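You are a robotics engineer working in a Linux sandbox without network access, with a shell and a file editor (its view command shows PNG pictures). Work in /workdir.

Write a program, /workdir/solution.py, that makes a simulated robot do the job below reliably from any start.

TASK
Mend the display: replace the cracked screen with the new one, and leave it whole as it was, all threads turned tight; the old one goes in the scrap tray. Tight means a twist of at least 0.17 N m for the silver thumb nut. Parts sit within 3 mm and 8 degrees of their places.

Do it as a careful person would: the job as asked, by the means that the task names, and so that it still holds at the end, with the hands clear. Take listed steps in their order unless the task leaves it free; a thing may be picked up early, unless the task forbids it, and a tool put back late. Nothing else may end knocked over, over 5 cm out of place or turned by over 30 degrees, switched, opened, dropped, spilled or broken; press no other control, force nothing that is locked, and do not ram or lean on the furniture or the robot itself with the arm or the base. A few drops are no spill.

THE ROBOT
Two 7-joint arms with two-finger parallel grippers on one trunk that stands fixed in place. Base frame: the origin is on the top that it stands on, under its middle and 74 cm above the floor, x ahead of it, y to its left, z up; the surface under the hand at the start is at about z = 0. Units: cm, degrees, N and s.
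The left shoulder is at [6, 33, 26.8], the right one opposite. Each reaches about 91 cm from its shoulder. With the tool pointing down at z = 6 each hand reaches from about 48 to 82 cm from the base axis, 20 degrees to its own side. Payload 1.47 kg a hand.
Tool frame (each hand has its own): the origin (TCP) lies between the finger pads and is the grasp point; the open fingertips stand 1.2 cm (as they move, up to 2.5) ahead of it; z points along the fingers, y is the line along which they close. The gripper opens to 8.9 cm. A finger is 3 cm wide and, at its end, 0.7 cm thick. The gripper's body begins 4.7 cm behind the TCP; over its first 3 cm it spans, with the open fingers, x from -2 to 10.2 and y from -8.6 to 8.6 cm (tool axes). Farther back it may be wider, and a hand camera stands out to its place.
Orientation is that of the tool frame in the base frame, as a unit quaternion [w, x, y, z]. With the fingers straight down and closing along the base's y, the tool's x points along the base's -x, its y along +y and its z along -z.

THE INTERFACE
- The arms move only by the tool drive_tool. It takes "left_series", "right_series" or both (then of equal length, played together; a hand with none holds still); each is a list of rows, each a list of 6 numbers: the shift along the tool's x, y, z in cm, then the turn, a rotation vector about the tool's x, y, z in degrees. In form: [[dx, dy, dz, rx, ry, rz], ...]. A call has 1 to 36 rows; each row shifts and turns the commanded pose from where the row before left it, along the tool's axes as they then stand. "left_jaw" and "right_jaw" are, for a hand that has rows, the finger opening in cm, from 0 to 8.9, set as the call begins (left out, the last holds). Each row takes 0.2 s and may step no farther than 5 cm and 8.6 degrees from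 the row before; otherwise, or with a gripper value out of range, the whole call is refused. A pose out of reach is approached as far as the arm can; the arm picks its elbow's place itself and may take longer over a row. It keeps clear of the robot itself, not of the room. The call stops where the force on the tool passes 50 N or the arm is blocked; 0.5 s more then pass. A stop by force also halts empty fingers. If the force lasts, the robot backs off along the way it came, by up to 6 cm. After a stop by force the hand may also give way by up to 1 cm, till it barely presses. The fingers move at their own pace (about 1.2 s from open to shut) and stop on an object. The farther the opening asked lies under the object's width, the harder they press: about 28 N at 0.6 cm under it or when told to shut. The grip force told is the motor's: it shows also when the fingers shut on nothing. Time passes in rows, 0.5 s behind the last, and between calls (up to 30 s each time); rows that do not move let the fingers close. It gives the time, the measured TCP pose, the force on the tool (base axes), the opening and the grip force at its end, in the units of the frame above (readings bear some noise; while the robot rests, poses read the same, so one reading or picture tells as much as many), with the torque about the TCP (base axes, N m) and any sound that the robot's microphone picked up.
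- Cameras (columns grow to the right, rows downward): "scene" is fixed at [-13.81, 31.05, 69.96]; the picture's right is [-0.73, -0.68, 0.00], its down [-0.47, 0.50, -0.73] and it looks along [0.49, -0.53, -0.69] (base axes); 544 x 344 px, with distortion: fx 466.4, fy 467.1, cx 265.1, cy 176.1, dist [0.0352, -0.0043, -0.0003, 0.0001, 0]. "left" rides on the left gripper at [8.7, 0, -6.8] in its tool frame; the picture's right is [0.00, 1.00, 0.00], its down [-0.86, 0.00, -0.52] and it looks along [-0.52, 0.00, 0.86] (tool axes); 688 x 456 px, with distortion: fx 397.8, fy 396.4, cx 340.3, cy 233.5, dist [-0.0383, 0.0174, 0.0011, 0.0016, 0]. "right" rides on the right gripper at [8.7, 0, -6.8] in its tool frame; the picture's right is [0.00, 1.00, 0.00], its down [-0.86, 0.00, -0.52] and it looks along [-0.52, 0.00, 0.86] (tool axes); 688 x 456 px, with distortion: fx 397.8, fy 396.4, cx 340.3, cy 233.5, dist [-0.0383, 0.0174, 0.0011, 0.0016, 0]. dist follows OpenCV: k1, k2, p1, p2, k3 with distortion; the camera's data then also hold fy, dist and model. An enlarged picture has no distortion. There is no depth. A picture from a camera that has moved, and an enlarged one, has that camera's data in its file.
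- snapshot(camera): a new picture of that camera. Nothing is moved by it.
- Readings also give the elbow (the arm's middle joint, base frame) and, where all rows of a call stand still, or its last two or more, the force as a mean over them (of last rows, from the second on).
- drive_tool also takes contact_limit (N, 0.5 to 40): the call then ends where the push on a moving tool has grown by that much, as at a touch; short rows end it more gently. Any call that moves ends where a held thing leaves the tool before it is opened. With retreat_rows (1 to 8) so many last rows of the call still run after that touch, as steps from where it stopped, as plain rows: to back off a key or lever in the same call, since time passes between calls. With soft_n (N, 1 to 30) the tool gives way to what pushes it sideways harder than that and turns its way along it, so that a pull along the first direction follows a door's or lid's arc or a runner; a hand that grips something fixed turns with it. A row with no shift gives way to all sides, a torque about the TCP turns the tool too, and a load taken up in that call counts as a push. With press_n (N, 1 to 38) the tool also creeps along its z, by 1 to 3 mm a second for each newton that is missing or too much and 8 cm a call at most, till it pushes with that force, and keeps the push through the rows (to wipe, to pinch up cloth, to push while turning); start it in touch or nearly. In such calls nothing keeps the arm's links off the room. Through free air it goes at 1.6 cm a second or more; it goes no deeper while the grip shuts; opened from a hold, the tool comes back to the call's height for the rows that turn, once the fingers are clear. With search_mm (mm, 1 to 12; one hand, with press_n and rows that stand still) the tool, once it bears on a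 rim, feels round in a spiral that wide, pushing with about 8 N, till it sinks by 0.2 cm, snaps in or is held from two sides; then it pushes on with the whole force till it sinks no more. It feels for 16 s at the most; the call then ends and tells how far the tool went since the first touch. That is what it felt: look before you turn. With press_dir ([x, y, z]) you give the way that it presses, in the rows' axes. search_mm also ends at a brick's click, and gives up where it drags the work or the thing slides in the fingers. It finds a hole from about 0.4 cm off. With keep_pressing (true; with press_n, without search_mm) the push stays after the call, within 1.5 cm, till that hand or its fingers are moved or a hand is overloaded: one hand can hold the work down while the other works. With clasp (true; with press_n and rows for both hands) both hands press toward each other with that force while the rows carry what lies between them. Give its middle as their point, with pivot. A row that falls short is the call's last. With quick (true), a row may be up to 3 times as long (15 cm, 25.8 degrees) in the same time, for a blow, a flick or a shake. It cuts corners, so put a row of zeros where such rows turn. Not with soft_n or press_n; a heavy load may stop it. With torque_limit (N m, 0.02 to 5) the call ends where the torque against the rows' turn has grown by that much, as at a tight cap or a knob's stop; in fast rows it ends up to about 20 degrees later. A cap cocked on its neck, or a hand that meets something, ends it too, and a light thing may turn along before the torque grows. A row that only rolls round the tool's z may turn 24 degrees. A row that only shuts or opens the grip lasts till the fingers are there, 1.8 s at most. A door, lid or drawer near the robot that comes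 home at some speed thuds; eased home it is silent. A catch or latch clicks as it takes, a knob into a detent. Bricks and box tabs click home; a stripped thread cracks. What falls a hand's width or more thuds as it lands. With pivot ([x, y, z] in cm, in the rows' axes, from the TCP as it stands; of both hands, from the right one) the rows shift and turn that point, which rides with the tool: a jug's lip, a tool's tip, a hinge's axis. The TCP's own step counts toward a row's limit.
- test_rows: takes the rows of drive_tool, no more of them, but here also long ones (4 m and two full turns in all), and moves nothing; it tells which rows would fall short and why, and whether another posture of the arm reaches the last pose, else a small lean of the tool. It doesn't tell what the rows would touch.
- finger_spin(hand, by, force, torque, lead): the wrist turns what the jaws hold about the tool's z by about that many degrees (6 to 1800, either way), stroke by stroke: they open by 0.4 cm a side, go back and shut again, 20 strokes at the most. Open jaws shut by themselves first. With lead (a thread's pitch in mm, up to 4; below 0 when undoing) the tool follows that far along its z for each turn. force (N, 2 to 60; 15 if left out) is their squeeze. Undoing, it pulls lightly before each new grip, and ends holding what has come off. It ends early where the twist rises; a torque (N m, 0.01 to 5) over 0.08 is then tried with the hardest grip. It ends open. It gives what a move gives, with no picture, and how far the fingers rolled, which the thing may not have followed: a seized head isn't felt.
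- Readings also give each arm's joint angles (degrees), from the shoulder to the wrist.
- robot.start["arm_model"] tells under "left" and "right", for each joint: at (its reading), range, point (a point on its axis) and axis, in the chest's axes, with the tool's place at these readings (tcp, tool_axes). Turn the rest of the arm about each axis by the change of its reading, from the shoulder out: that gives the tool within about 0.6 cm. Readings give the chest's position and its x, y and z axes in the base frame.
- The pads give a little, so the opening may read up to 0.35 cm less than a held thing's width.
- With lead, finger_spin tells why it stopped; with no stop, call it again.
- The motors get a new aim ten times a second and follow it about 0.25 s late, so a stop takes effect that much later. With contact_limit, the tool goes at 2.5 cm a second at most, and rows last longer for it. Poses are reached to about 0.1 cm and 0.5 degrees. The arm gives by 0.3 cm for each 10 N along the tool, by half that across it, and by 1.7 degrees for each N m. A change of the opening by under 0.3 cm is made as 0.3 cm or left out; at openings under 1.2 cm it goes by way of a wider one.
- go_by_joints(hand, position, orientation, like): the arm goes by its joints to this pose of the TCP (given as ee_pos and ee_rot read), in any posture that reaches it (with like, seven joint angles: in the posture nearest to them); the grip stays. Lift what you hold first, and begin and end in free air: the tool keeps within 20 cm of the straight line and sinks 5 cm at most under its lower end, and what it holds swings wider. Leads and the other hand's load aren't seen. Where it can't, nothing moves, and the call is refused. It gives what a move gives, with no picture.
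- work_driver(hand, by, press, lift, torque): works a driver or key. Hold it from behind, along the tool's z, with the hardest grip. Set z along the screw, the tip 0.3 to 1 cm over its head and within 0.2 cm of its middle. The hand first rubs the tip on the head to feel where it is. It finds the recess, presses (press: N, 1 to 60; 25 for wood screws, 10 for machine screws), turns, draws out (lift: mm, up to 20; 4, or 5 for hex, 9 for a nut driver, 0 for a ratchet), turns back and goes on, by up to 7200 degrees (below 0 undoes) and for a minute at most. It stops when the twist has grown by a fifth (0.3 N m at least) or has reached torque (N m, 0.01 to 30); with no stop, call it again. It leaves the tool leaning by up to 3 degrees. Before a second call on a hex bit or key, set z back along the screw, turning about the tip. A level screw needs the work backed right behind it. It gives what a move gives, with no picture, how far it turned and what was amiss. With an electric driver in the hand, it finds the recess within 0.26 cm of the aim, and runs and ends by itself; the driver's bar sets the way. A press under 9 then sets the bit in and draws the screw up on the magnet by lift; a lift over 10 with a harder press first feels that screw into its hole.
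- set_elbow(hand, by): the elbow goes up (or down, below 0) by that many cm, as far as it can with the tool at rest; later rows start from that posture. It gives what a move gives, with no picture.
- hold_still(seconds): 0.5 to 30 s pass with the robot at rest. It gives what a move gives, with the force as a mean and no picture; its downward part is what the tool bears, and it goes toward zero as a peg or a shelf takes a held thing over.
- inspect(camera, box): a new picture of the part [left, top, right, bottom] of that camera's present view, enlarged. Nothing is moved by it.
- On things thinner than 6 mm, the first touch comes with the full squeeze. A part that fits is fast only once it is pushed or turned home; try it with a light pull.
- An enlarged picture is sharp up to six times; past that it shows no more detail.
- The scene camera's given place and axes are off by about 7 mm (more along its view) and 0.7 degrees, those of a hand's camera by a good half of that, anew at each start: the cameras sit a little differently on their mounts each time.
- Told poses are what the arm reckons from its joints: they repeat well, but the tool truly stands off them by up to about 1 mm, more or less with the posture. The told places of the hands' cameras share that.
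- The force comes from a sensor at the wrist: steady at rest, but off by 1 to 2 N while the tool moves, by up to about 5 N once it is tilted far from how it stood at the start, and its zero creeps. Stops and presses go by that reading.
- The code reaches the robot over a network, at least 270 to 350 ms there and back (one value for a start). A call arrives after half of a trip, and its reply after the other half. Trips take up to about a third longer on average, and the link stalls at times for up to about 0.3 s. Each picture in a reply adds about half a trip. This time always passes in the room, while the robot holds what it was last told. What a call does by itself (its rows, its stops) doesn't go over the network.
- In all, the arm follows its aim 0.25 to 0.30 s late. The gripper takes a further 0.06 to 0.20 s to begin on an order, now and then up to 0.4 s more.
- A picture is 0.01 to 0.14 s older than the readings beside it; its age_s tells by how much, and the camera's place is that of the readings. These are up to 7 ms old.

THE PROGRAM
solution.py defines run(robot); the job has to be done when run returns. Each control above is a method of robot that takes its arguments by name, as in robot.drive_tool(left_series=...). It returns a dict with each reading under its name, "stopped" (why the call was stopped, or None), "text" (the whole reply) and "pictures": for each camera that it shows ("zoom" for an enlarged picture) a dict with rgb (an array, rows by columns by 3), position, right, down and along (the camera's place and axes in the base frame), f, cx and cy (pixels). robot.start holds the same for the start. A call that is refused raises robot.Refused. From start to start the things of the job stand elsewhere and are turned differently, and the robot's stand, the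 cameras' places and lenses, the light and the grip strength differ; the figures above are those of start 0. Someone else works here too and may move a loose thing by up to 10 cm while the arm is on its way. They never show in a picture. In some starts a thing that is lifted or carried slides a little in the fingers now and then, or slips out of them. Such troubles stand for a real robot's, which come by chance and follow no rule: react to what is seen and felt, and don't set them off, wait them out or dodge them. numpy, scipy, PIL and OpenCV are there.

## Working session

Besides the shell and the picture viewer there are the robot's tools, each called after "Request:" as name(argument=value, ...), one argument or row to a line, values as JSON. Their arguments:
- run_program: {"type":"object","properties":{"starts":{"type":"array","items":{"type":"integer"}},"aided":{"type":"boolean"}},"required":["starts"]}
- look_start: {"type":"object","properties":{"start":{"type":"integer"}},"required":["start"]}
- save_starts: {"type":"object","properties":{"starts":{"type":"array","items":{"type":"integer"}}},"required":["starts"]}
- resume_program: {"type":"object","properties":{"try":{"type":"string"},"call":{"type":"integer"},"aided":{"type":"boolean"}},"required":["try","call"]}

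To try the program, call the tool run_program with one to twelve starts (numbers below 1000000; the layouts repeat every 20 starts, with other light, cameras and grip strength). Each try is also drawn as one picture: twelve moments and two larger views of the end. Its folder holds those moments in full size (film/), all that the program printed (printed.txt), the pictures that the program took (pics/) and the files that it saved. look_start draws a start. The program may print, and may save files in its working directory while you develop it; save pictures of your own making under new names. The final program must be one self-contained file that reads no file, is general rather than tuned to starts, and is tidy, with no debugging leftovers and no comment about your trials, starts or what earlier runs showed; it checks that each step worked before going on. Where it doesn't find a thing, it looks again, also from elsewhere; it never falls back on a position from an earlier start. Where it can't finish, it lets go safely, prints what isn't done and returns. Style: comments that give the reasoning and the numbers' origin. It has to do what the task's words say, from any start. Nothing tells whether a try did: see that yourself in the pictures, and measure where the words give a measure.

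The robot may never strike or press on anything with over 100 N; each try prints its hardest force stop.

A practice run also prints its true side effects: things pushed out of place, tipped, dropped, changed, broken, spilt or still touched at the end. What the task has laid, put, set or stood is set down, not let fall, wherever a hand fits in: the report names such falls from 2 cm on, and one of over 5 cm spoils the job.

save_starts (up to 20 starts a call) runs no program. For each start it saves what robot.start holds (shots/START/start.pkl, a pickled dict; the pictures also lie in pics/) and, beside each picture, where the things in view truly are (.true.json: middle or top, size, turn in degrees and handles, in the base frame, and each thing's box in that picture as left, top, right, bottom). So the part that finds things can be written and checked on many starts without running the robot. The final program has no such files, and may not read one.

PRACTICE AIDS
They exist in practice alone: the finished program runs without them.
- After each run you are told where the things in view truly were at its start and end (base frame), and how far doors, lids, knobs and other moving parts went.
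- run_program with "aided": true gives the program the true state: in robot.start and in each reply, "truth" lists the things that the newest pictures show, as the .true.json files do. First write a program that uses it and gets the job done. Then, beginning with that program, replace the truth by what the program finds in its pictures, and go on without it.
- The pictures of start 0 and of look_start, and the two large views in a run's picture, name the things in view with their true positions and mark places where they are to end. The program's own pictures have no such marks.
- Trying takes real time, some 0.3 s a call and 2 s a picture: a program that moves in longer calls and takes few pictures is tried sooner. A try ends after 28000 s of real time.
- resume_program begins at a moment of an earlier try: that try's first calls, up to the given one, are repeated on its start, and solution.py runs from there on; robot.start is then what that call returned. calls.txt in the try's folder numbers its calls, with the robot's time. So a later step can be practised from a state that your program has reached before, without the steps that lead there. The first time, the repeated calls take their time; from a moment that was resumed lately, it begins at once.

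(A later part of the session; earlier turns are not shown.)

View /workdir/w/a.png

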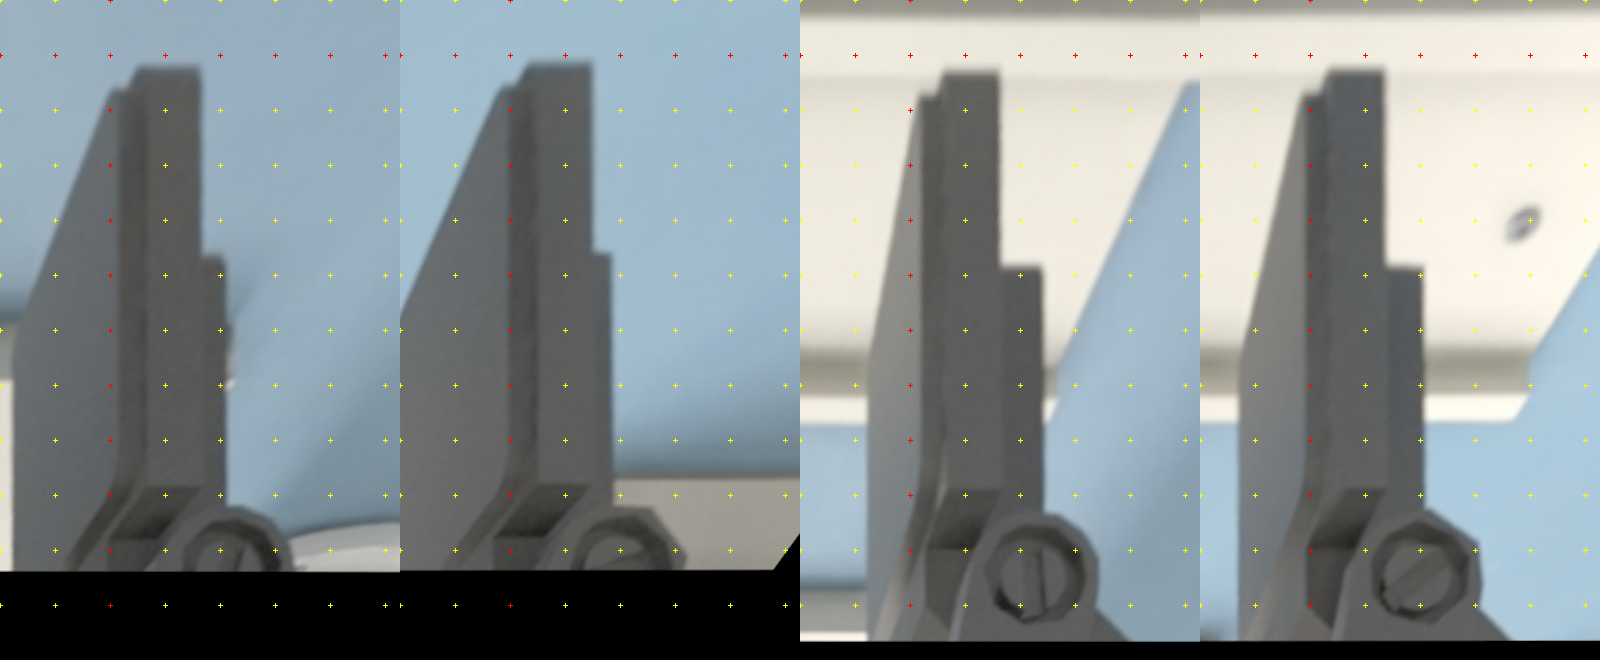

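```bash
cd /workdir/w && ls -la && cat build.sh && wc -l p*.py && cat p1_core.py
```

```text
total 7728
drwxr-xr-x 2 agent agent    4096 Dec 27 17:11 .
drwxr-xr-x 7 agent agent    4096 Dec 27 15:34 ..
-rw-r--r-- 1 agent agent  693031 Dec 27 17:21 a.png
-rw-r--r-- 1 agent agent    7359 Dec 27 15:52 aided1.py
-rw-r--r-- 1 agent agent    8738 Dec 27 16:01 aided2.py
-rw-r--r-- 1 agent agent   12840 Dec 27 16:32 aided3.py
-rw-r--r-- 1 agent agent 1359814 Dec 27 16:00 b.png
-rw-r--r-- 1 agent agent     178 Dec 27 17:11 build.sh
-rw-r--r-- 1 agent agent    5438 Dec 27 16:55 cal.pkl
-rw-r--r-- 1 agent agent     442 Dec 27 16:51 data.py
-rw-r--r-- 1 agent agent    2617 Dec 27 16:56 dev.py
-rw-r--r-- 1 agent agent    2598 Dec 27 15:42 kin.py
-rw-r--r-- 1 agent agent    1632 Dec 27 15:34 lib0.py
-rw-r--r-- 1 agent agent    2750 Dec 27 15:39 lib1.py
-rw-r--r-- 1 agent agent    4383 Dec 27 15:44 lib2.py
-rw-r--r-- 1 agent agent 2760131 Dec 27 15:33 m0.png
-rw-r--r-- 1 agent agent 2887817 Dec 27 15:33 m1.png
-rw-r--r-- 1 agent agent     441 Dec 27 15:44 mont.py
-rw-r--r-- 1 agent agent     211 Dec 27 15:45 p.sh
-rw-r--r-- 1 agent agent   18336 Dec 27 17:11 p1_core.py
-rw-r--r-- 1 agent agent    3293 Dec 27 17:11 p2_shapes.py
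-rw-r--r-- 1 agent agent    7949 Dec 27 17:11 p3_arm.py
-rw-r--r-- 1 agent agent   28179 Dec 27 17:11 p4_job.py
-rw-r--r-- 1 agent agent    3337 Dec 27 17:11 p9_debug.py
-rw-r--r-- 1 agent agent     648 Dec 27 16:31 sum.py
-rw-r--r-- 1 agent agent     244 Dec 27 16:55 t0.py
-rw-r--r-- 1 agent agent     449 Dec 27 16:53 t1.py
-rw-r--r-- 1 agent agent    1049 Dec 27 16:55 t2.py
-rw-r--r-- 1 agent agent     683 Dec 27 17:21 t3.py
-rw-r--r-- 1 agent agent     773 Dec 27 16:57 t4.py
-rw-r--r-- 1 agent agent    1664 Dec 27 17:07 t5.py
-rw-r--r-- 1 agent agent    1179 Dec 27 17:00 t6.py
-rw-r--r-- 1 agent agent     476 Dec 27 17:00 t7.py
-rw-r--r-- 1 agent agent    1289 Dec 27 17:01 t8.py
-rw-r--r-- 1 agent agent    1076 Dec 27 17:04 t9.py
cd /workdir/w; cat p1_core.py p2_shapes.py p3_arm.py p4_job.py "$@" > ../solution.py; python -c "import ast;ast.parse(open('/workdir/solution.py').read())"; wc -l ../solution.py
  371 p1_core.py
   73 p2_shapes.py
  165 p3_arm.py
  564 p4_job.py
   55 p9_debug.py
 1228 total
import re

import cv2
import numpy as np
from scipy.optimize import least_squares
from scipy.spatial.transform import Rotation

UP = np.array([0.0, 0.0, 1.0])


# ---------------------------------------------------------------- poses

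def frame(pose):
    """Axes (as columns) of one or many poses [x, y, z, yaw, pitch, roll]."""
    pose = np.asarray(pose)
    angles = np.radians(np.moveaxis(pose[..., 3:], -1, 0))
    (ca, cb, cc), (sa, sb, sc) = np.cos(angles), np.sin(angles)
    cells = [ca * cb, ca * sb * sc - sa * cc, ca * sb * cc + sa * sc,
             sa * cb, sa * sb * sc + ca * cc, sa * sb * cc - ca * sc,
             -sb, cb * sc, cb * cc]
    return np.stack(cells, -1).reshape(pose.shape[:-1] + (3, 3))


def pose_of(place, axes):
    return np.r_[place, Rotation.from_matrix(axes).as_euler("ZYX", degrees=True)]


def flat(x, y, z, yaw):
    return np.array([x, y, z, yaw, 0.0, 0.0])


def shifted(pose, by):
    """The pose changed by [along, across, up, yaw, pitch, roll]; by may hold many changes."""
    by = np.asarray(by, float)
    if by.shape[-1] < 6:
        by = np.r_[by, np.zeros(6 - len(by))]
    c, s = np.cos(np.radians(pose[3])), np.sin(np.radians(pose[3]))
    out = pose + by
    out[..., 0] = pose[0] + c * by[..., 0] - s * by[..., 1]
    out[..., 1] = pose[1] + s * by[..., 0] + c * by[..., 1]
    return out


def to_base(pose, points):
    return np.asarray(points, float) @ frame(pose).T + pose[:3]


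def to_own(pose, points):
    return (np.asarray(points, float) - pose[:3]) @ frame(pose)


def tilt(pose):
    return np.degrees(np.arccos(np.clip(frame(pose)[2, 2], -1, 1)))


def wrap(angle, period=360.0):
    return (angle + period / 2) % period - period / 2


def apart(a, b):
    return float(np.hypot(a[0] - b[0], a[1] - b[1]))


def fingertip(opening):
    """How far the fingertips stand ahead of the TCP. The fingers swing on 5.5 cm links:
    1.28 cm when open, 2.6 cm when shut, as felt against the table."""
    return np.sqrt(5.5 ** 2 - (opening / 2 - 0.9) ** 2) - 2.92


# ---------------------------------------------------------------- shapes

TABLE, DARK, LIGHT, WARM, GREENISH, PLAIN = range(6)


class Shape:
    """A thing as the camera knows it: points on its edges and patches of its colours.
    Its origin is the middle of its underside and its x runs along its length.
    A match of at least sure counts as the thing; clutter in its place stays below that."""

    def __init__(self, length, width, height, sure):
        self.size = np.array([length, width, height])
        self.sure = sure
        self.edges = np.zeros((0, 7))     # x, y, z, outward x, outward y, wall, shade
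        self.patches = np.zeros((0, 4))   # x, y, z, colour class

    def _add(self, xy, outward, z, wall, shade):
        rest = np.tile([wall, shade], (len(xy), 1))
        self.edges = np.vstack([self.edges, np.c_[xy, np.full(len(xy), z), outward, rest]])
        return self

    def box(self, x0, x1, y0, y1, z, wall=0.0, shade=0, hollow=False, sides="xXyY", count=24):
        """A rectangle at height z, with count points a side. A wall of that depth hangs from it,
        whose foot is the outline when it faces the camera. Shade is 1 where the outward side
        is known to be the brighter and -1 where it is the darker."""
        for side in sides:
            lo, hi = (y0, y1) if side in "xX" else (x0, x1)
            run = np.linspace(lo, hi, count + 2)[1:-1]
            at = np.full(len(run), {"x": x0, "X": x1, "y": y0, "Y": y1}[side])
            sign = (1 if side.isupper() else -1) * (-1 if hollow else 1)
            xy, outward = (np.c_[at, run], [sign, 0]) if side in "xX" else (np.c_[run, at], [0, sign])
            self._add(xy, np.tile(outward, (len(run), 1)), z, wall, shade)
        return self

    def ring(self, x, radius, z, wall=0.0, shade=0, count=12):
        turn = np.arange(count) * 2 * np.pi / count
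        outward = np.c_[np.cos(turn), np.sin(turn)]
        return self._add(outward * radius + [x, 0], outward, z, wall, shade)

    def paint(self, colour, xs, ys, z):
        self.patches = np.vstack([self.patches, [(x, y, z, colour) for x in xs for y in ys]])
        return self

    def outline(self, eye, pick=slice(None)):
        """Edge points and their outward directions as seen from eye (own axes, one or many)."""
        edges = self.edges[pick]
        outward = np.c_[edges[:, 3:5], np.zeros(len(edges))]
        facing = eye @ outward.T > (edges[:, :3] * outward).sum(1)
        return edges[:, :3] - (facing * edges[:, 5])[..., None] * UP, outward


# ---------------------------------------------------------------- pictures

class View:
    """One picture of a hand camera, undistorted, with the fingers masked out."""

    BINS = 8

    def __init__(self, picture, tcp, tool, opening, lens):
        self.lens = lens
        self.focal = np.array([picture["f"], picture.get("fy", picture["f"])])
        self.centre = np.array([picture["cx"], picture["cy"]])
        matrix = np.array([[self.focal[0], 0, self.centre[0]], [0, self.focal[1], self.centre[1]], [0, 0, 1]])
        dist = np.array(picture.get("dist", np.zeros(5)), float)
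        rgb = np.asarray(picture["rgb"], np.float32)
        self.rgb = cv2.undistort(rgb, matrix, dist)
        self.told_place = np.array(picture["position"], float)
        told_axes = np.array([picture["right"], picture["down"], picture["along"]]).T
        self.told_axes = Rotation.from_matrix(told_axes).as_matrix()
        clear = (cv2.undistort(np.ones(rgb.shape[:2], np.float32), matrix, dist) > 0.99).astype(np.uint8)
        tip = fingertip(opening)
        for side in (-1, 1):
            # A finger is 3 cm wide and 0.7 cm thick at its end and thickens toward its links.
            corners = [(x, side * (opening / 2 + y), z) for x in (-1.5, 1.5)
                       for y, z in ((0, tip - 0.1), (0.6, tip - 0.1), (0, -4.5), (1.4, -4.5), (1.0, tip - 2.0))]
            pixels = self.project(tcp + np.array(corners) @ tool.T)
            cv2.fillConvexPoly(clear, cv2.convexHull(np.int32(np.round(pixels))), 0)
        self.clear = cv2.erode(clear, np.ones((5, 5), np.uint8), borderValue=0)
        self.smooth = cv2.GaussianBlur(self.rgb, (0, 0), 0.8)
        self._maps = {}

    def camera(self, error=None):
        """True place and axes: the told ones, corrected by the mount's error."""
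        error = self.lens.error if error is None else error
        turn = Rotation.from_rotvec(np.radians(error[3:])).as_matrix()
        return self.told_place + self.told_axes @ error[:3], self.told_axes @ turn

    def project(self, points, error=None):
        place, axes = self.camera(error)
        seen = (points - place) @ axes
        return seen[..., :2] / np.maximum(seen[..., 2:], 0.5) * self.focal + self.centre

    @staticmethod
    def sample(image, pixels):
        pixels = np.asarray(pixels, np.float32)
        grid = pixels if pixels.ndim == 3 else pixels[None]
        found = cv2.remap(image, grid, None, cv2.INTER_LINEAR)
        return found if pixels.ndim == 3 else found[0]

    def colours(self):
        """Per pixel and colour class, how much the pixel looks like it, from 0 to 1."""
        tone, level = tone_and_level(cv2.GaussianBlur(self.rgb, (0, 0), 1.5))
        off = np.linalg.norm(tone - self.lens.table_tone, axis=-1) / np.linalg.norm(self.lens.table_tone)
        table = np.clip((0.6 - off) / 0.3, 0, 1)
        warm = np.clip((tone[..., 0] - 0.15) / 0.25, 0, 1)
        dark = np.clip((1.05 - level / self.lens.table_level) / 0.35, 0, 1)
        rest = (1 - table) * (1 - warm)
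        # The window makes whatever lies behind it 2 to 4 % greener; the circuit board is far greener.
        green = tone[..., 1] - self.lens.table_tone[1]
        greenish = np.clip(green / 0.05, 0, 1) * (green < 0.15)
        return np.float32([table, rest * dark, rest * (1 - dark), warm, greenish, 1 - greenish])

    def edge_strength(self):
        """Per direction, a soft 0..1 measure of an edge; 4 grey levels a pixel count half,
        which is well over the grain and under the clear window's faint outline."""
        soft = cv2.GaussianBlur(self.rgb, (0, 0), 1.2)
        gx, gy = (cv2.Sobel(soft, cv2.CV_32F, *d, scale=1 / 8) for d in ((1, 0), (0, 1)))
        xx, yy, xy = (gx * gx).sum(-1), (gy * gy).sum(-1), (gx * gy).sum(-1)
        power = np.hypot(xx - yy, 2 * xy)
        angle = np.arctan2(2 * xy, xx - yy) / 2
        ridge = power >= 0.55 * cv2.dilate(power, np.ones((3, 3), np.uint8))
        strength = power / (power + 4.0 ** 2) * ridge * self.clear
        return np.float32([strength * np.clip(1.6 - np.abs(wrap(angle - k * np.pi / self.BINS, np.pi))
                                              * self.BINS / np.pi, 0, 1) for k in range(self.BINS)])

    def maps(self, reach):
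        """Edge and colour maps that forgive a miss of about reach pixels, stacked for lookups."""
        reach = int(np.clip(round(reach), 1, 24))
        if not self._maps:
            self._maps[0] = self.edge_strength(), self.colours()
        if reach not in self._maps:
            edges, colours = self._maps[0]
            disc = cv2.getStructuringElement(cv2.MORPH_ELLIPSE, (reach // 2 * 2 + 1,) * 2)
            layers = [cv2.GaussianBlur(cv2.dilate(e, disc), (0, 0), 0.3 + reach / 3) for e in edges]
            layers += [cv2.GaussianBlur(c, (0, 0), reach / 2) for c in colours]
            # What is hidden or out of the picture speaks neither for nor against a pose.
            self._maps = {0: self._maps[0], reach: np.where(self.clear, np.float32(layers), np.float32(0.35))}
        return self._maps[reach]

    def score(self, shape, poses, slack):
        """How well each of many poses matches, when edges may be missed by about slack cm."""
        place, axes = self.camera()
        maps = self.maps(slack * self.focal[0] / np.linalg.norm(np.median(poses[:, :3], 0) - place))
        rows, columns = maps.shape[1:]
        pick = np.linspace(0, len(shape.edges) - 1, min(len(shape.edges), 72)).astype(int)

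        def look_up(seen, layer):
            depth = np.maximum(seen[..., 2], 0.5)
            u = np.clip(seen[..., 0] / depth * self.focal[0] + self.centre[0] + 0.5, 0, columns - 1)
            v = np.clip(seen[..., 1] / depth * self.focal[1] + self.centre[1] + 0.5, 0, rows - 1)
            return maps[layer, v.astype(np.int32), u.astype(np.int32)].mean(1)

        scores = []
        for batch in np.array_split(poses, len(poses) // 2000 + 1):
            own = frame(batch)
            turn = np.float32(own.transpose(0, 2, 1) @ axes)
            origin = np.float32((batch[:, :3] - place) @ axes)[:, None]
            points, outward = shape.outline(((place - batch[:, :3])[:, None] @ own)[:, 0], pick)
            seen = np.float32(points) @ turn + origin
            run = np.float32(np.cross(UP, outward)) @ turn
            du, dv = (run[..., k] * seen[..., 2] - seen[..., k] * run[..., 2] for k in (0, 1))
            layer = np.rint(np.arctan2(du, -dv) * (self.BINS / np.pi)).astype(np.int32) % self.BINS
            score = look_up(seen, layer)
            if len(shape.patches):
                seen = np.float32(shape.patches[:, :3]) @ turn + origin
                score = 0.6 * score + 0.4 * look_up(seen, self.BINS + shape.patches[:, 3].astype(int))
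            scores.append(score)
        return np.concatenate(scores)

    def colour_match(self, shape, pose):
        """For each of the shape's colour patches that can be seen, how well it has its colour."""
        pixels = self.project(to_base(pose, shape.patches[:, :3]))
        maps = self.maps(3)[self.BINS:]
        found = [self.sample(maps[int(colour)], [pixel])[0] for pixel, colour in zip(pixels, shape.patches[:, 3])]
        return np.array(found)[self.sample(self.clear, pixels) > 0]

    def match(self, shape, pose, reach, error=None):
        """Seeks each edge point of the shape across its edge, up to reach pixels off. Gives the
        visible points (own axes), where they were seen, the directions sought in and a weight."""
        points, outward = shape.outline(to_own(pose, self.camera(error)[0]))
        at, ahead, beside = (self.project(to_base(pose, points + d), error)
                             for d in (0, 0.01 * np.cross(UP, outward), 0.01 * outward))
        run = (ahead - at) / np.maximum(np.linalg.norm(ahead - at, axis=1, keepdims=True), 1e-9)
        across = np.c_[-run[:, 1], run[:, 0]]
        across *= np.where(((beside - at) * across).sum(1, keepdims=True) < 0, -1, 1)
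        steps = np.arange(-reach - 1.0, reach + 1.1, 0.5)
        line = at[:, None] + steps[:, None] * across[:, None]
        profile = sum(self.sample(self.smooth, line + k * run[:, None]) for k in (-1.5, 0, 1.5)) / 3
        slope = profile[:, 2:] - profile[:, :-2]
        shade = shape.edges[:, 6:7]
        strength = np.linalg.norm(slope, axis=2) * (shade * slope.sum(2) >= 0)
        before, peak, after = strength[:, :-2], strength[:, 1:-1], strength[:, 2:]
        offsets = steps[2:-2]
        is_peak = (peak >= before) & (peak > after) & (peak > 2.5)
        best = np.argmax(is_peak * np.sqrt(peak) * np.exp(-(offsets / reach) ** 2), 1)
        before, peak, after, is_peak = (a[np.arange(len(best)), best] for a in (before, peak, after, is_peak))
        offset = offsets[best] + 0.25 * (before - after) / np.minimum(before - 2 * peak + after, -1e-6)
        visible = self.sample(self.clear, at) > 0
        weight = is_peak * peak / (peak + 4.0)
        return points[visible], (at + offset[:, None] * across)[visible], across[visible], weight[visible]


def tone_and_level(rgb):
    """Hue and saturation as two numbers that shade hardly changes, and the grey level."""
    level = rgb.mean(-1)
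    tone = np.stack([rgb[..., 0] - rgb[..., 2], rgb[..., 1] - (rgb[..., 0] + rgb[..., 2]) / 2], -1)
    return tone / (level[..., None] + 20), level


class Lens:
    """What is learnt about one hand camera: its mount's error and how the table looks in it."""

    def __init__(self):
        self.error = np.zeros(6)
        self.table_tone = None
        self.table_level = None

    def learn_table(self, view):
        """The table fills most of a picture from above, so its colour is the commonest."""
        tone, level = tone_and_level(view.smooth[view.clear > 0][::7])
        counts, xs, ys = np.histogram2d(tone[:, 0], tone[:, 1], 40, [[-1.5, 1.5]] * 2)
        counts[18:22, 18:22] = 0    # greys: the leaflet, the floor and the robot
        i, j = np.unravel_index(np.argmax(cv2.blur(counts, (3, 3))), counts.shape)
        near = np.linalg.norm(tone - [xs[i:i + 2].mean(), ys[j:j + 2].mean()], axis=1) < 0.15
        self.table_tone, self.table_level = np.median(tone[near], 0), np.median(level[near])


# ---------------------------------------------------------------- finding things

def search(views, shape, guess, spread, allowed=None):
    """The best matching pose within guess +- spread: random poses, then ever finer rounds
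    about the best of them. allowed tells which of many poses can be."""
    rng = np.random.default_rng(0)
    spread = np.array(spread, float)
    length, width, _ = shape.size
    # The change of each number that moves the outline by about 1 cm.
    unit = np.array([1, 1, 1.5, np.degrees(2 / length), np.degrees(3 / length), np.degrees(3 / width)])
    slack = float(np.clip((spread / unit).max() / 3, 0.1, 0.5))
    count = int(np.clip(3 * np.prod(1 + 2 * spread / unit / slack), 1500, 500000))
    changes = rng.uniform(-1, 1, (count, 6)) * spread
    while True:
        poses = shifted(guess, changes)
        if allowed is not None:
            keep = allowed(poses)
            poses, changes = poses[keep], changes[keep]
        if not len(poses):
            return None
        order = np.argsort(-sum(view.score(shape, poses, slack) for view in views))
        if slack < 0.07:
            return poses[order[0]]
        best = changes[order[:int(np.clip(len(order) / 40, 40, 2500))]]
        noise = rng.normal(size=(16, len(best), 6)) * unit * slack * 0.45
        noise[0] = 0
        changes = np.clip(best + noise, -spread, spread).reshape(-1, 6)
        slack *= 0.6


def refine(views, shape, pose, spread, lens=None):
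    """Fits the pose to the edges in the views to a fraction of a pixel; with lens, that camera's
    mount too. Gives the pose and the share of the outline that was seen where it should be."""
    spreads = np.r_[spread, np.full(6, 0.4 if lens else 0)]
    free = spreads > 0

    def unpack(x):
        change = np.zeros(12)
        change[free] = x
        return shifted(pose, change[:6]), lens.error + change[6:] if lens else None

    def misses(x, matches):
        at, error = unpack(x)
        return np.concatenate([((view.project(to_base(at, points), error) - seen) * across).sum(1)
                               for view, (points, seen, across, _) in zip(views, matches)])

    x = np.zeros(free.sum())
    prior = np.diag(spreads[free] ** -2.0)
    for reach in (4, 3, 2, 2):
        at, error = unpack(x)
        matches = [view.match(shape, at, reach, error) for view in views]
        weight = np.concatenate([found[3] for found in matches])
        for _ in range(3):
            miss = misses(x, matches)
            slopes = np.array([(misses(x + 1e-3 * e, matches) - miss) / 1e-3 for e in np.eye(len(x))])
            trust = weight / (1 + (miss / (0.35 * reach)) ** 2) ** 2
            x -= np.linalg.solve((slopes * trust) @ slopes.T + prior, (slopes * trust) @ miss + prior @ x)
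    hits = np.sum((weight > 0) & (np.abs(misses(x, matches)) < 1.5))
    at, error = unpack(x)
    if lens:
        lens.error = error
    # A thing that is more than half hidden can't get a full share.
    return at, hits / max(len(weight), 0.5 * len(shape.edges) * len(views))


def locate(views, shape, guess, spread, allowed=None):
    """Pose of a thing within guess +- spread, and from 0 to 1 how well edges and colours match."""
    pose = search(views, shape, guess, spread, allowed)
    if pose is None:
        return guess, 0.0
    pose, share = refine(views, shape, pose, spread)
    if not len(shape.patches):
        return pose, share
    colours = np.concatenate([view.colour_match(shape, pose) for view in views])
    return pose, np.sqrt(share * colours.sum() / max(len(colours), 1))
```

```bash
cd /workdir/w && cat p2_shapes.py p3_arm.py
```

```text
# ---------------------------------------------------------------- the things
# Sizes in cm, measured on the things themselves in rectified pictures.

STUD_X, STUD_TOP = 5.6, 5.1


def nut_shape():
    # A twelve-sided nut, 2.4 across its corners and 2.32 across its flats.
    shape = Shape(2.32, 2.32, 1.5, sure=0.85).ring(0, 1.185, 1.5, count=36).ring(0, 0.32, 1.5, shade=1)
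    return shape.paint(LIGHT, (-0.6, 0.6), (-0.6, 0.6), 1.5)


def bezel_shape():
    shape = Shape(13.2, 6.0, 0.8, sure=0.6).box(-6.6, 6.6, -3, 3, 0.8, wall=0.8, shade=1)
    shape.box(-3.2, 3.2, -2.3, 2.3, 0.8, wall=0.8, hollow=True, count=12)
    shape.ring(-STUD_X, 0.35, 0.8).ring(STUD_X, 0.35, 0.8)
    return shape.paint(DARK, (-6.1, -5, -3.8, 3.8, 5, 6.1), (-2.4, -1.5, 1.5, 2.4), 0.8)


def window_shape():
    shape = Shape(13.0, 5.6, 0.4, sure=0.58).box(-6.5, 6.5, -2.8, 2.8, 0.4, wall=0.4, count=30)
    shape.ring(-STUD_X, 0.35, 0.4).ring(STUD_X, 0.35, 0.4)
    for colour, x, y in ((GREENISH, 6.1, 2.4), (PLAIN, 7.0, 3.3)):
        shape.paint(colour, np.linspace(-5, 5, 6), (-y, y), 0.4).paint(colour, (-x, x), (-1.5, 1.5), 0.4)
    return shape


def screen_shape():
    # The slot for the board's plug and the orange flex beside it lie at the screen's -x end.
    # Its frame's sides and bevel mirror the table, so only the top face counts.
    shape = Shape(12.8, 5.2, 0.8, sure=0.75).box(-6.39, 6.39, -2.58, 2.58, 0.8)
    shape.box(-3.3, 3.3, -2.4, 2.4, 0.8, shade=1, sides="xX", count=16)
    shape.box(-4.65, -3.8, -1.8, 0.2, 0.8, shade=1, sides="x", count=6)
    shape.ring(-STUD_X, 0.37, 0.8, count=8).ring(STUD_X, 0.37, 0.8, count=8)
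    shape.paint(LIGHT, (-5.6, 4, 5.6), (-1.6, 1.6), 0.8).paint(DARK, (-2.5, 0), (-1.5, 1.5), 0.8)
    return shape.paint(WARM, (-3.53,), (-1.5, -1, -0.5, 0), 0.8)


def studs_shape():
    # Studs 0.6 thick with a tip of 0.4; only the 0.9 cm that stays clear of the bezel is used.
    shape = Shape(2 * STUD_X, 2 * STUD_X, STUD_TOP, sure=0.6)
    for x in (-STUD_X, STUD_X):
        shape.ring(x, 0.2, STUD_TOP)
        for z in (4.4, 4.6, 4.8):
            shape.box(x - 0.05, x + 0.05, -0.3, 0.3, z, sides="yY", count=2)
    return shape


def closed_shape():
    """The display with both nuts on. Their tops are the sharpest marks on the bench."""
    shape = Shape(13.2, 6.0, 5.7, sure=0.7)
    for x in (-STUD_X, STUD_X):
        shape.ring(x, 1.185, 5.7, count=36).paint(LIGHT, (x - 0.6, x + 0.6), (-0.5, 0.5), 5.7)
    shape.box(-3.2, 3.2, -2.3, 2.3, 4.2, count=6).paint(DARK, (-6, -4, 4, 6), (-2.3, 2.3), 4.2)
    return shape.paint(TABLE, (-11, 11), (-3, 3), 0).paint(TABLE, (-5, 5), (-8, 8), 0)


def rack_shape():
    shape = Shape(20, 10, 1.2, sure=0.6).box(-10, 10, -5, 5, 0.3, wall=0.3, shade=-1)
    for y in (-3.6, 3.6):
        shape.box(-10, 10, y - 0.4, y + 0.4, 1.2, sides="yY", count=12)
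    return shape.paint(LIGHT, (-9.5, -2, 2, 6, 9), (-3.6, 0, 3.6), 0.8).paint(TABLE, (-1, 4, 9), (-7, 7), 0)


def tray_shape():
    shape = Shape(19, 12, 2.2, sure=0.6).box(-9.5, 9.5, -6, 6, 2.2, wall=2.2)
    return shape.paint(WARM, (-9, -4, 4, 9), (-5.6, 5.6), 2.2)


NUT, BEZEL, WINDOW, SCREEN = nut_shape(), bezel_shape(), window_shape(), screen_shape()
STUDS, CLOSED, RACK, TRAY = studs_shape(), closed_shape(), rack_shape(), tray_shape()


# ---------------------------------------------------------------- the arms

FLIP = np.diag([-1.0, 1.0, -1.0])    # a hand that takes a thing from above, in that thing's axes
STILL = [0.0] * 6


class Trouble(Exception):
    """A step went wrong in a way that a new attempt may put right."""


class GiveUp(Exception):
    """The job can't be finished."""


def down(yaw):
    """Tool axes with the fingers straight down; the hand's camera then looks toward yaw."""
    return frame(flat(0, 0, 0, yaw)) @ FLIP


def turn_between(a, b):
    """The rotation vector from axes a to axes b, in a's axes and in degrees."""
    return Rotation.from_matrix(a.T @ b).as_rotvec(degrees=True)


class Arm:
    """One arm. Rows are relative, so it keeps track of the pose that it has commanded."""

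    def __init__(self, robot, hand, swivel):
        self.robot, self.hand = robot, hand
        self.swivel = swivel    # the third joint's angle that keeps the elbow up and out of the way
        self.model = {key: np.array(value) for key, value in robot.start["arm_model"][hand].items()}
        self.reply = robot.start
        self.place, self.axes = self.measured()
        self.lens = Lens()

    def read(self, name):
        return np.array(self.reply[f"{self.hand}_{name}"])

    def measured(self):
        return self.read("ee_pos"), Rotation.from_quat(np.roll(self.read("ee_rot"), -1)).as_matrix()

    def opening(self):
        return float(self.read("grip_width"))

    def look(self):
        picture = self.robot.snapshot(camera=self.hand)["pictures"][self.hand]
        return View(picture, *self.measured(), self.opening(), self.lens)

    def forward(self, joints):
        """The tool's place and axes at these joint angles."""
        turns = Rotation.from_rotvec(self.model["axis"] * (joints - self.model["at"])[:, None], degrees=True)
        place, axes = self.model["tcp"], self.model["tool_axes"].T
        for point, turn in zip(self.model["point"][::-1], turns.as_matrix()[::-1]):
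            place, axes = point + turn @ (place - point), turn @ axes
        chest = np.array(self.robot.start["chest axes"]).T
        return self.robot.start["chest position"] + chest @ place, chest @ axes

    def joints_for(self, place, axes):
        """Joint angles for a pose with the elbow up, or None where that is out of reach."""
        def miss(joints):
            at, facing = self.forward(joints)
            return np.r_[at - place, turn_between(facing, axes), joints[2] - self.swivel]

        low, high = (self.model["range"] + [2, -2]).T
        fit = least_squares(miss, np.clip(self.read("joint angles"), low + 1, high - 1), bounds=(low, high))
        return fit.x if np.abs(fit.fun).max() < 0.05 else None

    def reaches(self, place, axes):
        """Whether the pose is in reach with 1 cm to spare, since a stretched arm follows badly."""
        outward = (place - self.model["point"][0]) * [1, 1, 0]
        return self.joints_for(place + outward / np.linalg.norm(outward), axes) is not None

    def swing(self, joints, place=None, axes=None):
        """Goes by the joints, through free air, to their pose or to the given one in that posture."""
        if place is None:
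            place, axes = self.forward(np.array(joints))
        self.reply = self.robot.go_by_joints(
            hand=self.hand, position=place.tolist(), like=[float(angle) for angle in joints],
            orientation=np.roll(Rotation.from_matrix(axes).as_quat(), 1).tolist())
        self.place, self.axes = place, axes

    def drive(self, rows, jaw=None, **options):
        """Plays rows and tells whether a touch or a twist ended them early."""
        options[f"{self.hand}_series"] = np.asarray(rows, float).tolist()
        if jaw is not None:
            options[f"{self.hand}_jaw"] = float(jaw)
        self.reply = self.robot.drive_tool(**options)
        stopped = self.reply["stopped"]
        for row in rows:
            self.place = self.place + self.axes @ row[:3]
            self.axes = self.axes @ Rotation.from_rotvec(row[3:], degrees=True).as_matrix()
        if stopped:
            # The hand gives way for a moment after a stop; where it comes to rest is the new command.
            self.reply = self.robot.drive_tool(**{f"{self.hand}_series": [STILL] * 2})
        # Poses are reached to 0.1 cm and 0.5 degrees. A greater miss means the command has changed.
        place, axes = self.measured()
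        miss, twist = np.abs(place - self.place), np.linalg.norm(turn_between(axes, self.axes))
        self.place = np.where(miss > (0.07 if stopped else [0.25, 0.25, 0.1]), place, self.place)
        self.axes = axes if twist > 0.8 else self.axes
        if stopped and "left the tool" in stopped:
            raise Trouble("it slipped out of the fingers")
        if stopped and not {"contact_limit", "torque_limit", "press_n"} & set(options):
            raise Trouble(stopped)
        if not stopped and "press_n" not in options and (miss.max() > 0.8 or twist > 5):
            raise Trouble("the arm fell short of its aim")
        return bool(stopped)

    def follow(self, poses, jaw=None, **options):
        """Drives through poses (place, axes) that lie one row apart."""
        poses = [(self.place, self.axes)] + list(poses)
        rows = [np.r_[a.T @ (q - p), turn_between(a, b)] for (p, a), (q, b) in zip(poses, poses[1:])]
        return any(self.drive(rows[first:first + 36], jaw, **options) for first in range(0, len(rows), 36))

    def move(self, place, axes=None, jaw=None, step=3.0, **options):
        """Goes straight to a pose, by step cm and at most 7 degrees a row."""
        axes = self.axes if axes is None else axes
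        return self.follow(line((self.place, self.axes), (np.array(place, float), axes), step), jaw, **options)

    def rise(self, height):
        if self.place[2] < height - 0.3:
            self.move([*self.place[:2], height])

    def hover(self, place, axes, jaw=None):
        """Goes up and over to a pose above everything on the bench, and lifts the elbow if it has sagged."""
        place = np.array(place, float)
        self.rise(min(place[2], HOVER))
        self.move(place, axes, jaw)
        if abs(self.read("joint angles")[2] - self.swivel) > 5:
            joints = self.joints_for(place, axes)
            if joints is not None:
                self.swing(joints, place, axes)

    def grip(self, opening):
        self.drive([STILL], opening)

    def weight(self):
        """The downward force on the tool at rest."""
        self.drive([STILL] * 4)
        return -self.read("mean force")[2]

    def spin(self, degrees, sink=0.0, jaw=None, **options):
        """Sets the fingers, then rolls about them (clockwise from above) while sinking by so many cm."""
        count = int(np.ceil(max(abs(degrees), 1) / 24))
        rows = [STILL] * (jaw is not None) + [[0, 0, sink / count, 0, 0, degrees / count]] * count
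        return self.drive(rows, jaw, **options)

    def free_roll(self):
        """How far the hand can roll back and on from here, in whole steps of 15 degrees."""
        limits = []
        for way in (-1, 1):
            count = int((150 + way * self.read("joint angles")[6]) // 15)
            rows = [[0, 0, 0, 0, 0, 15 * way]] * (count + 1)
            short = re.search(r"fall short: row (\d+)", self.robot.test_rows(**{f"{self.hand}_series": rows})["text"])
            limits.append(15 * way * (min(count, int(short.group(1)) - 2) if short else count))
        return limits


def line(start, end, step):
    """Poses (place, axes) along a straight way, step cm and at most 7 degrees apart."""
    shift, turn = end[0] - start[0], turn_between(start[1], end[1])
    count = int(np.ceil(max(np.linalg.norm(shift) / step, np.linalg.norm(turn) / 7, 1)))
    return [(start[0] + part * shift, start[1] @ Rotation.from_rotvec(part * turn, degrees=True).as_matrix())
            for part in np.arange(1, count + 1) / count]
```

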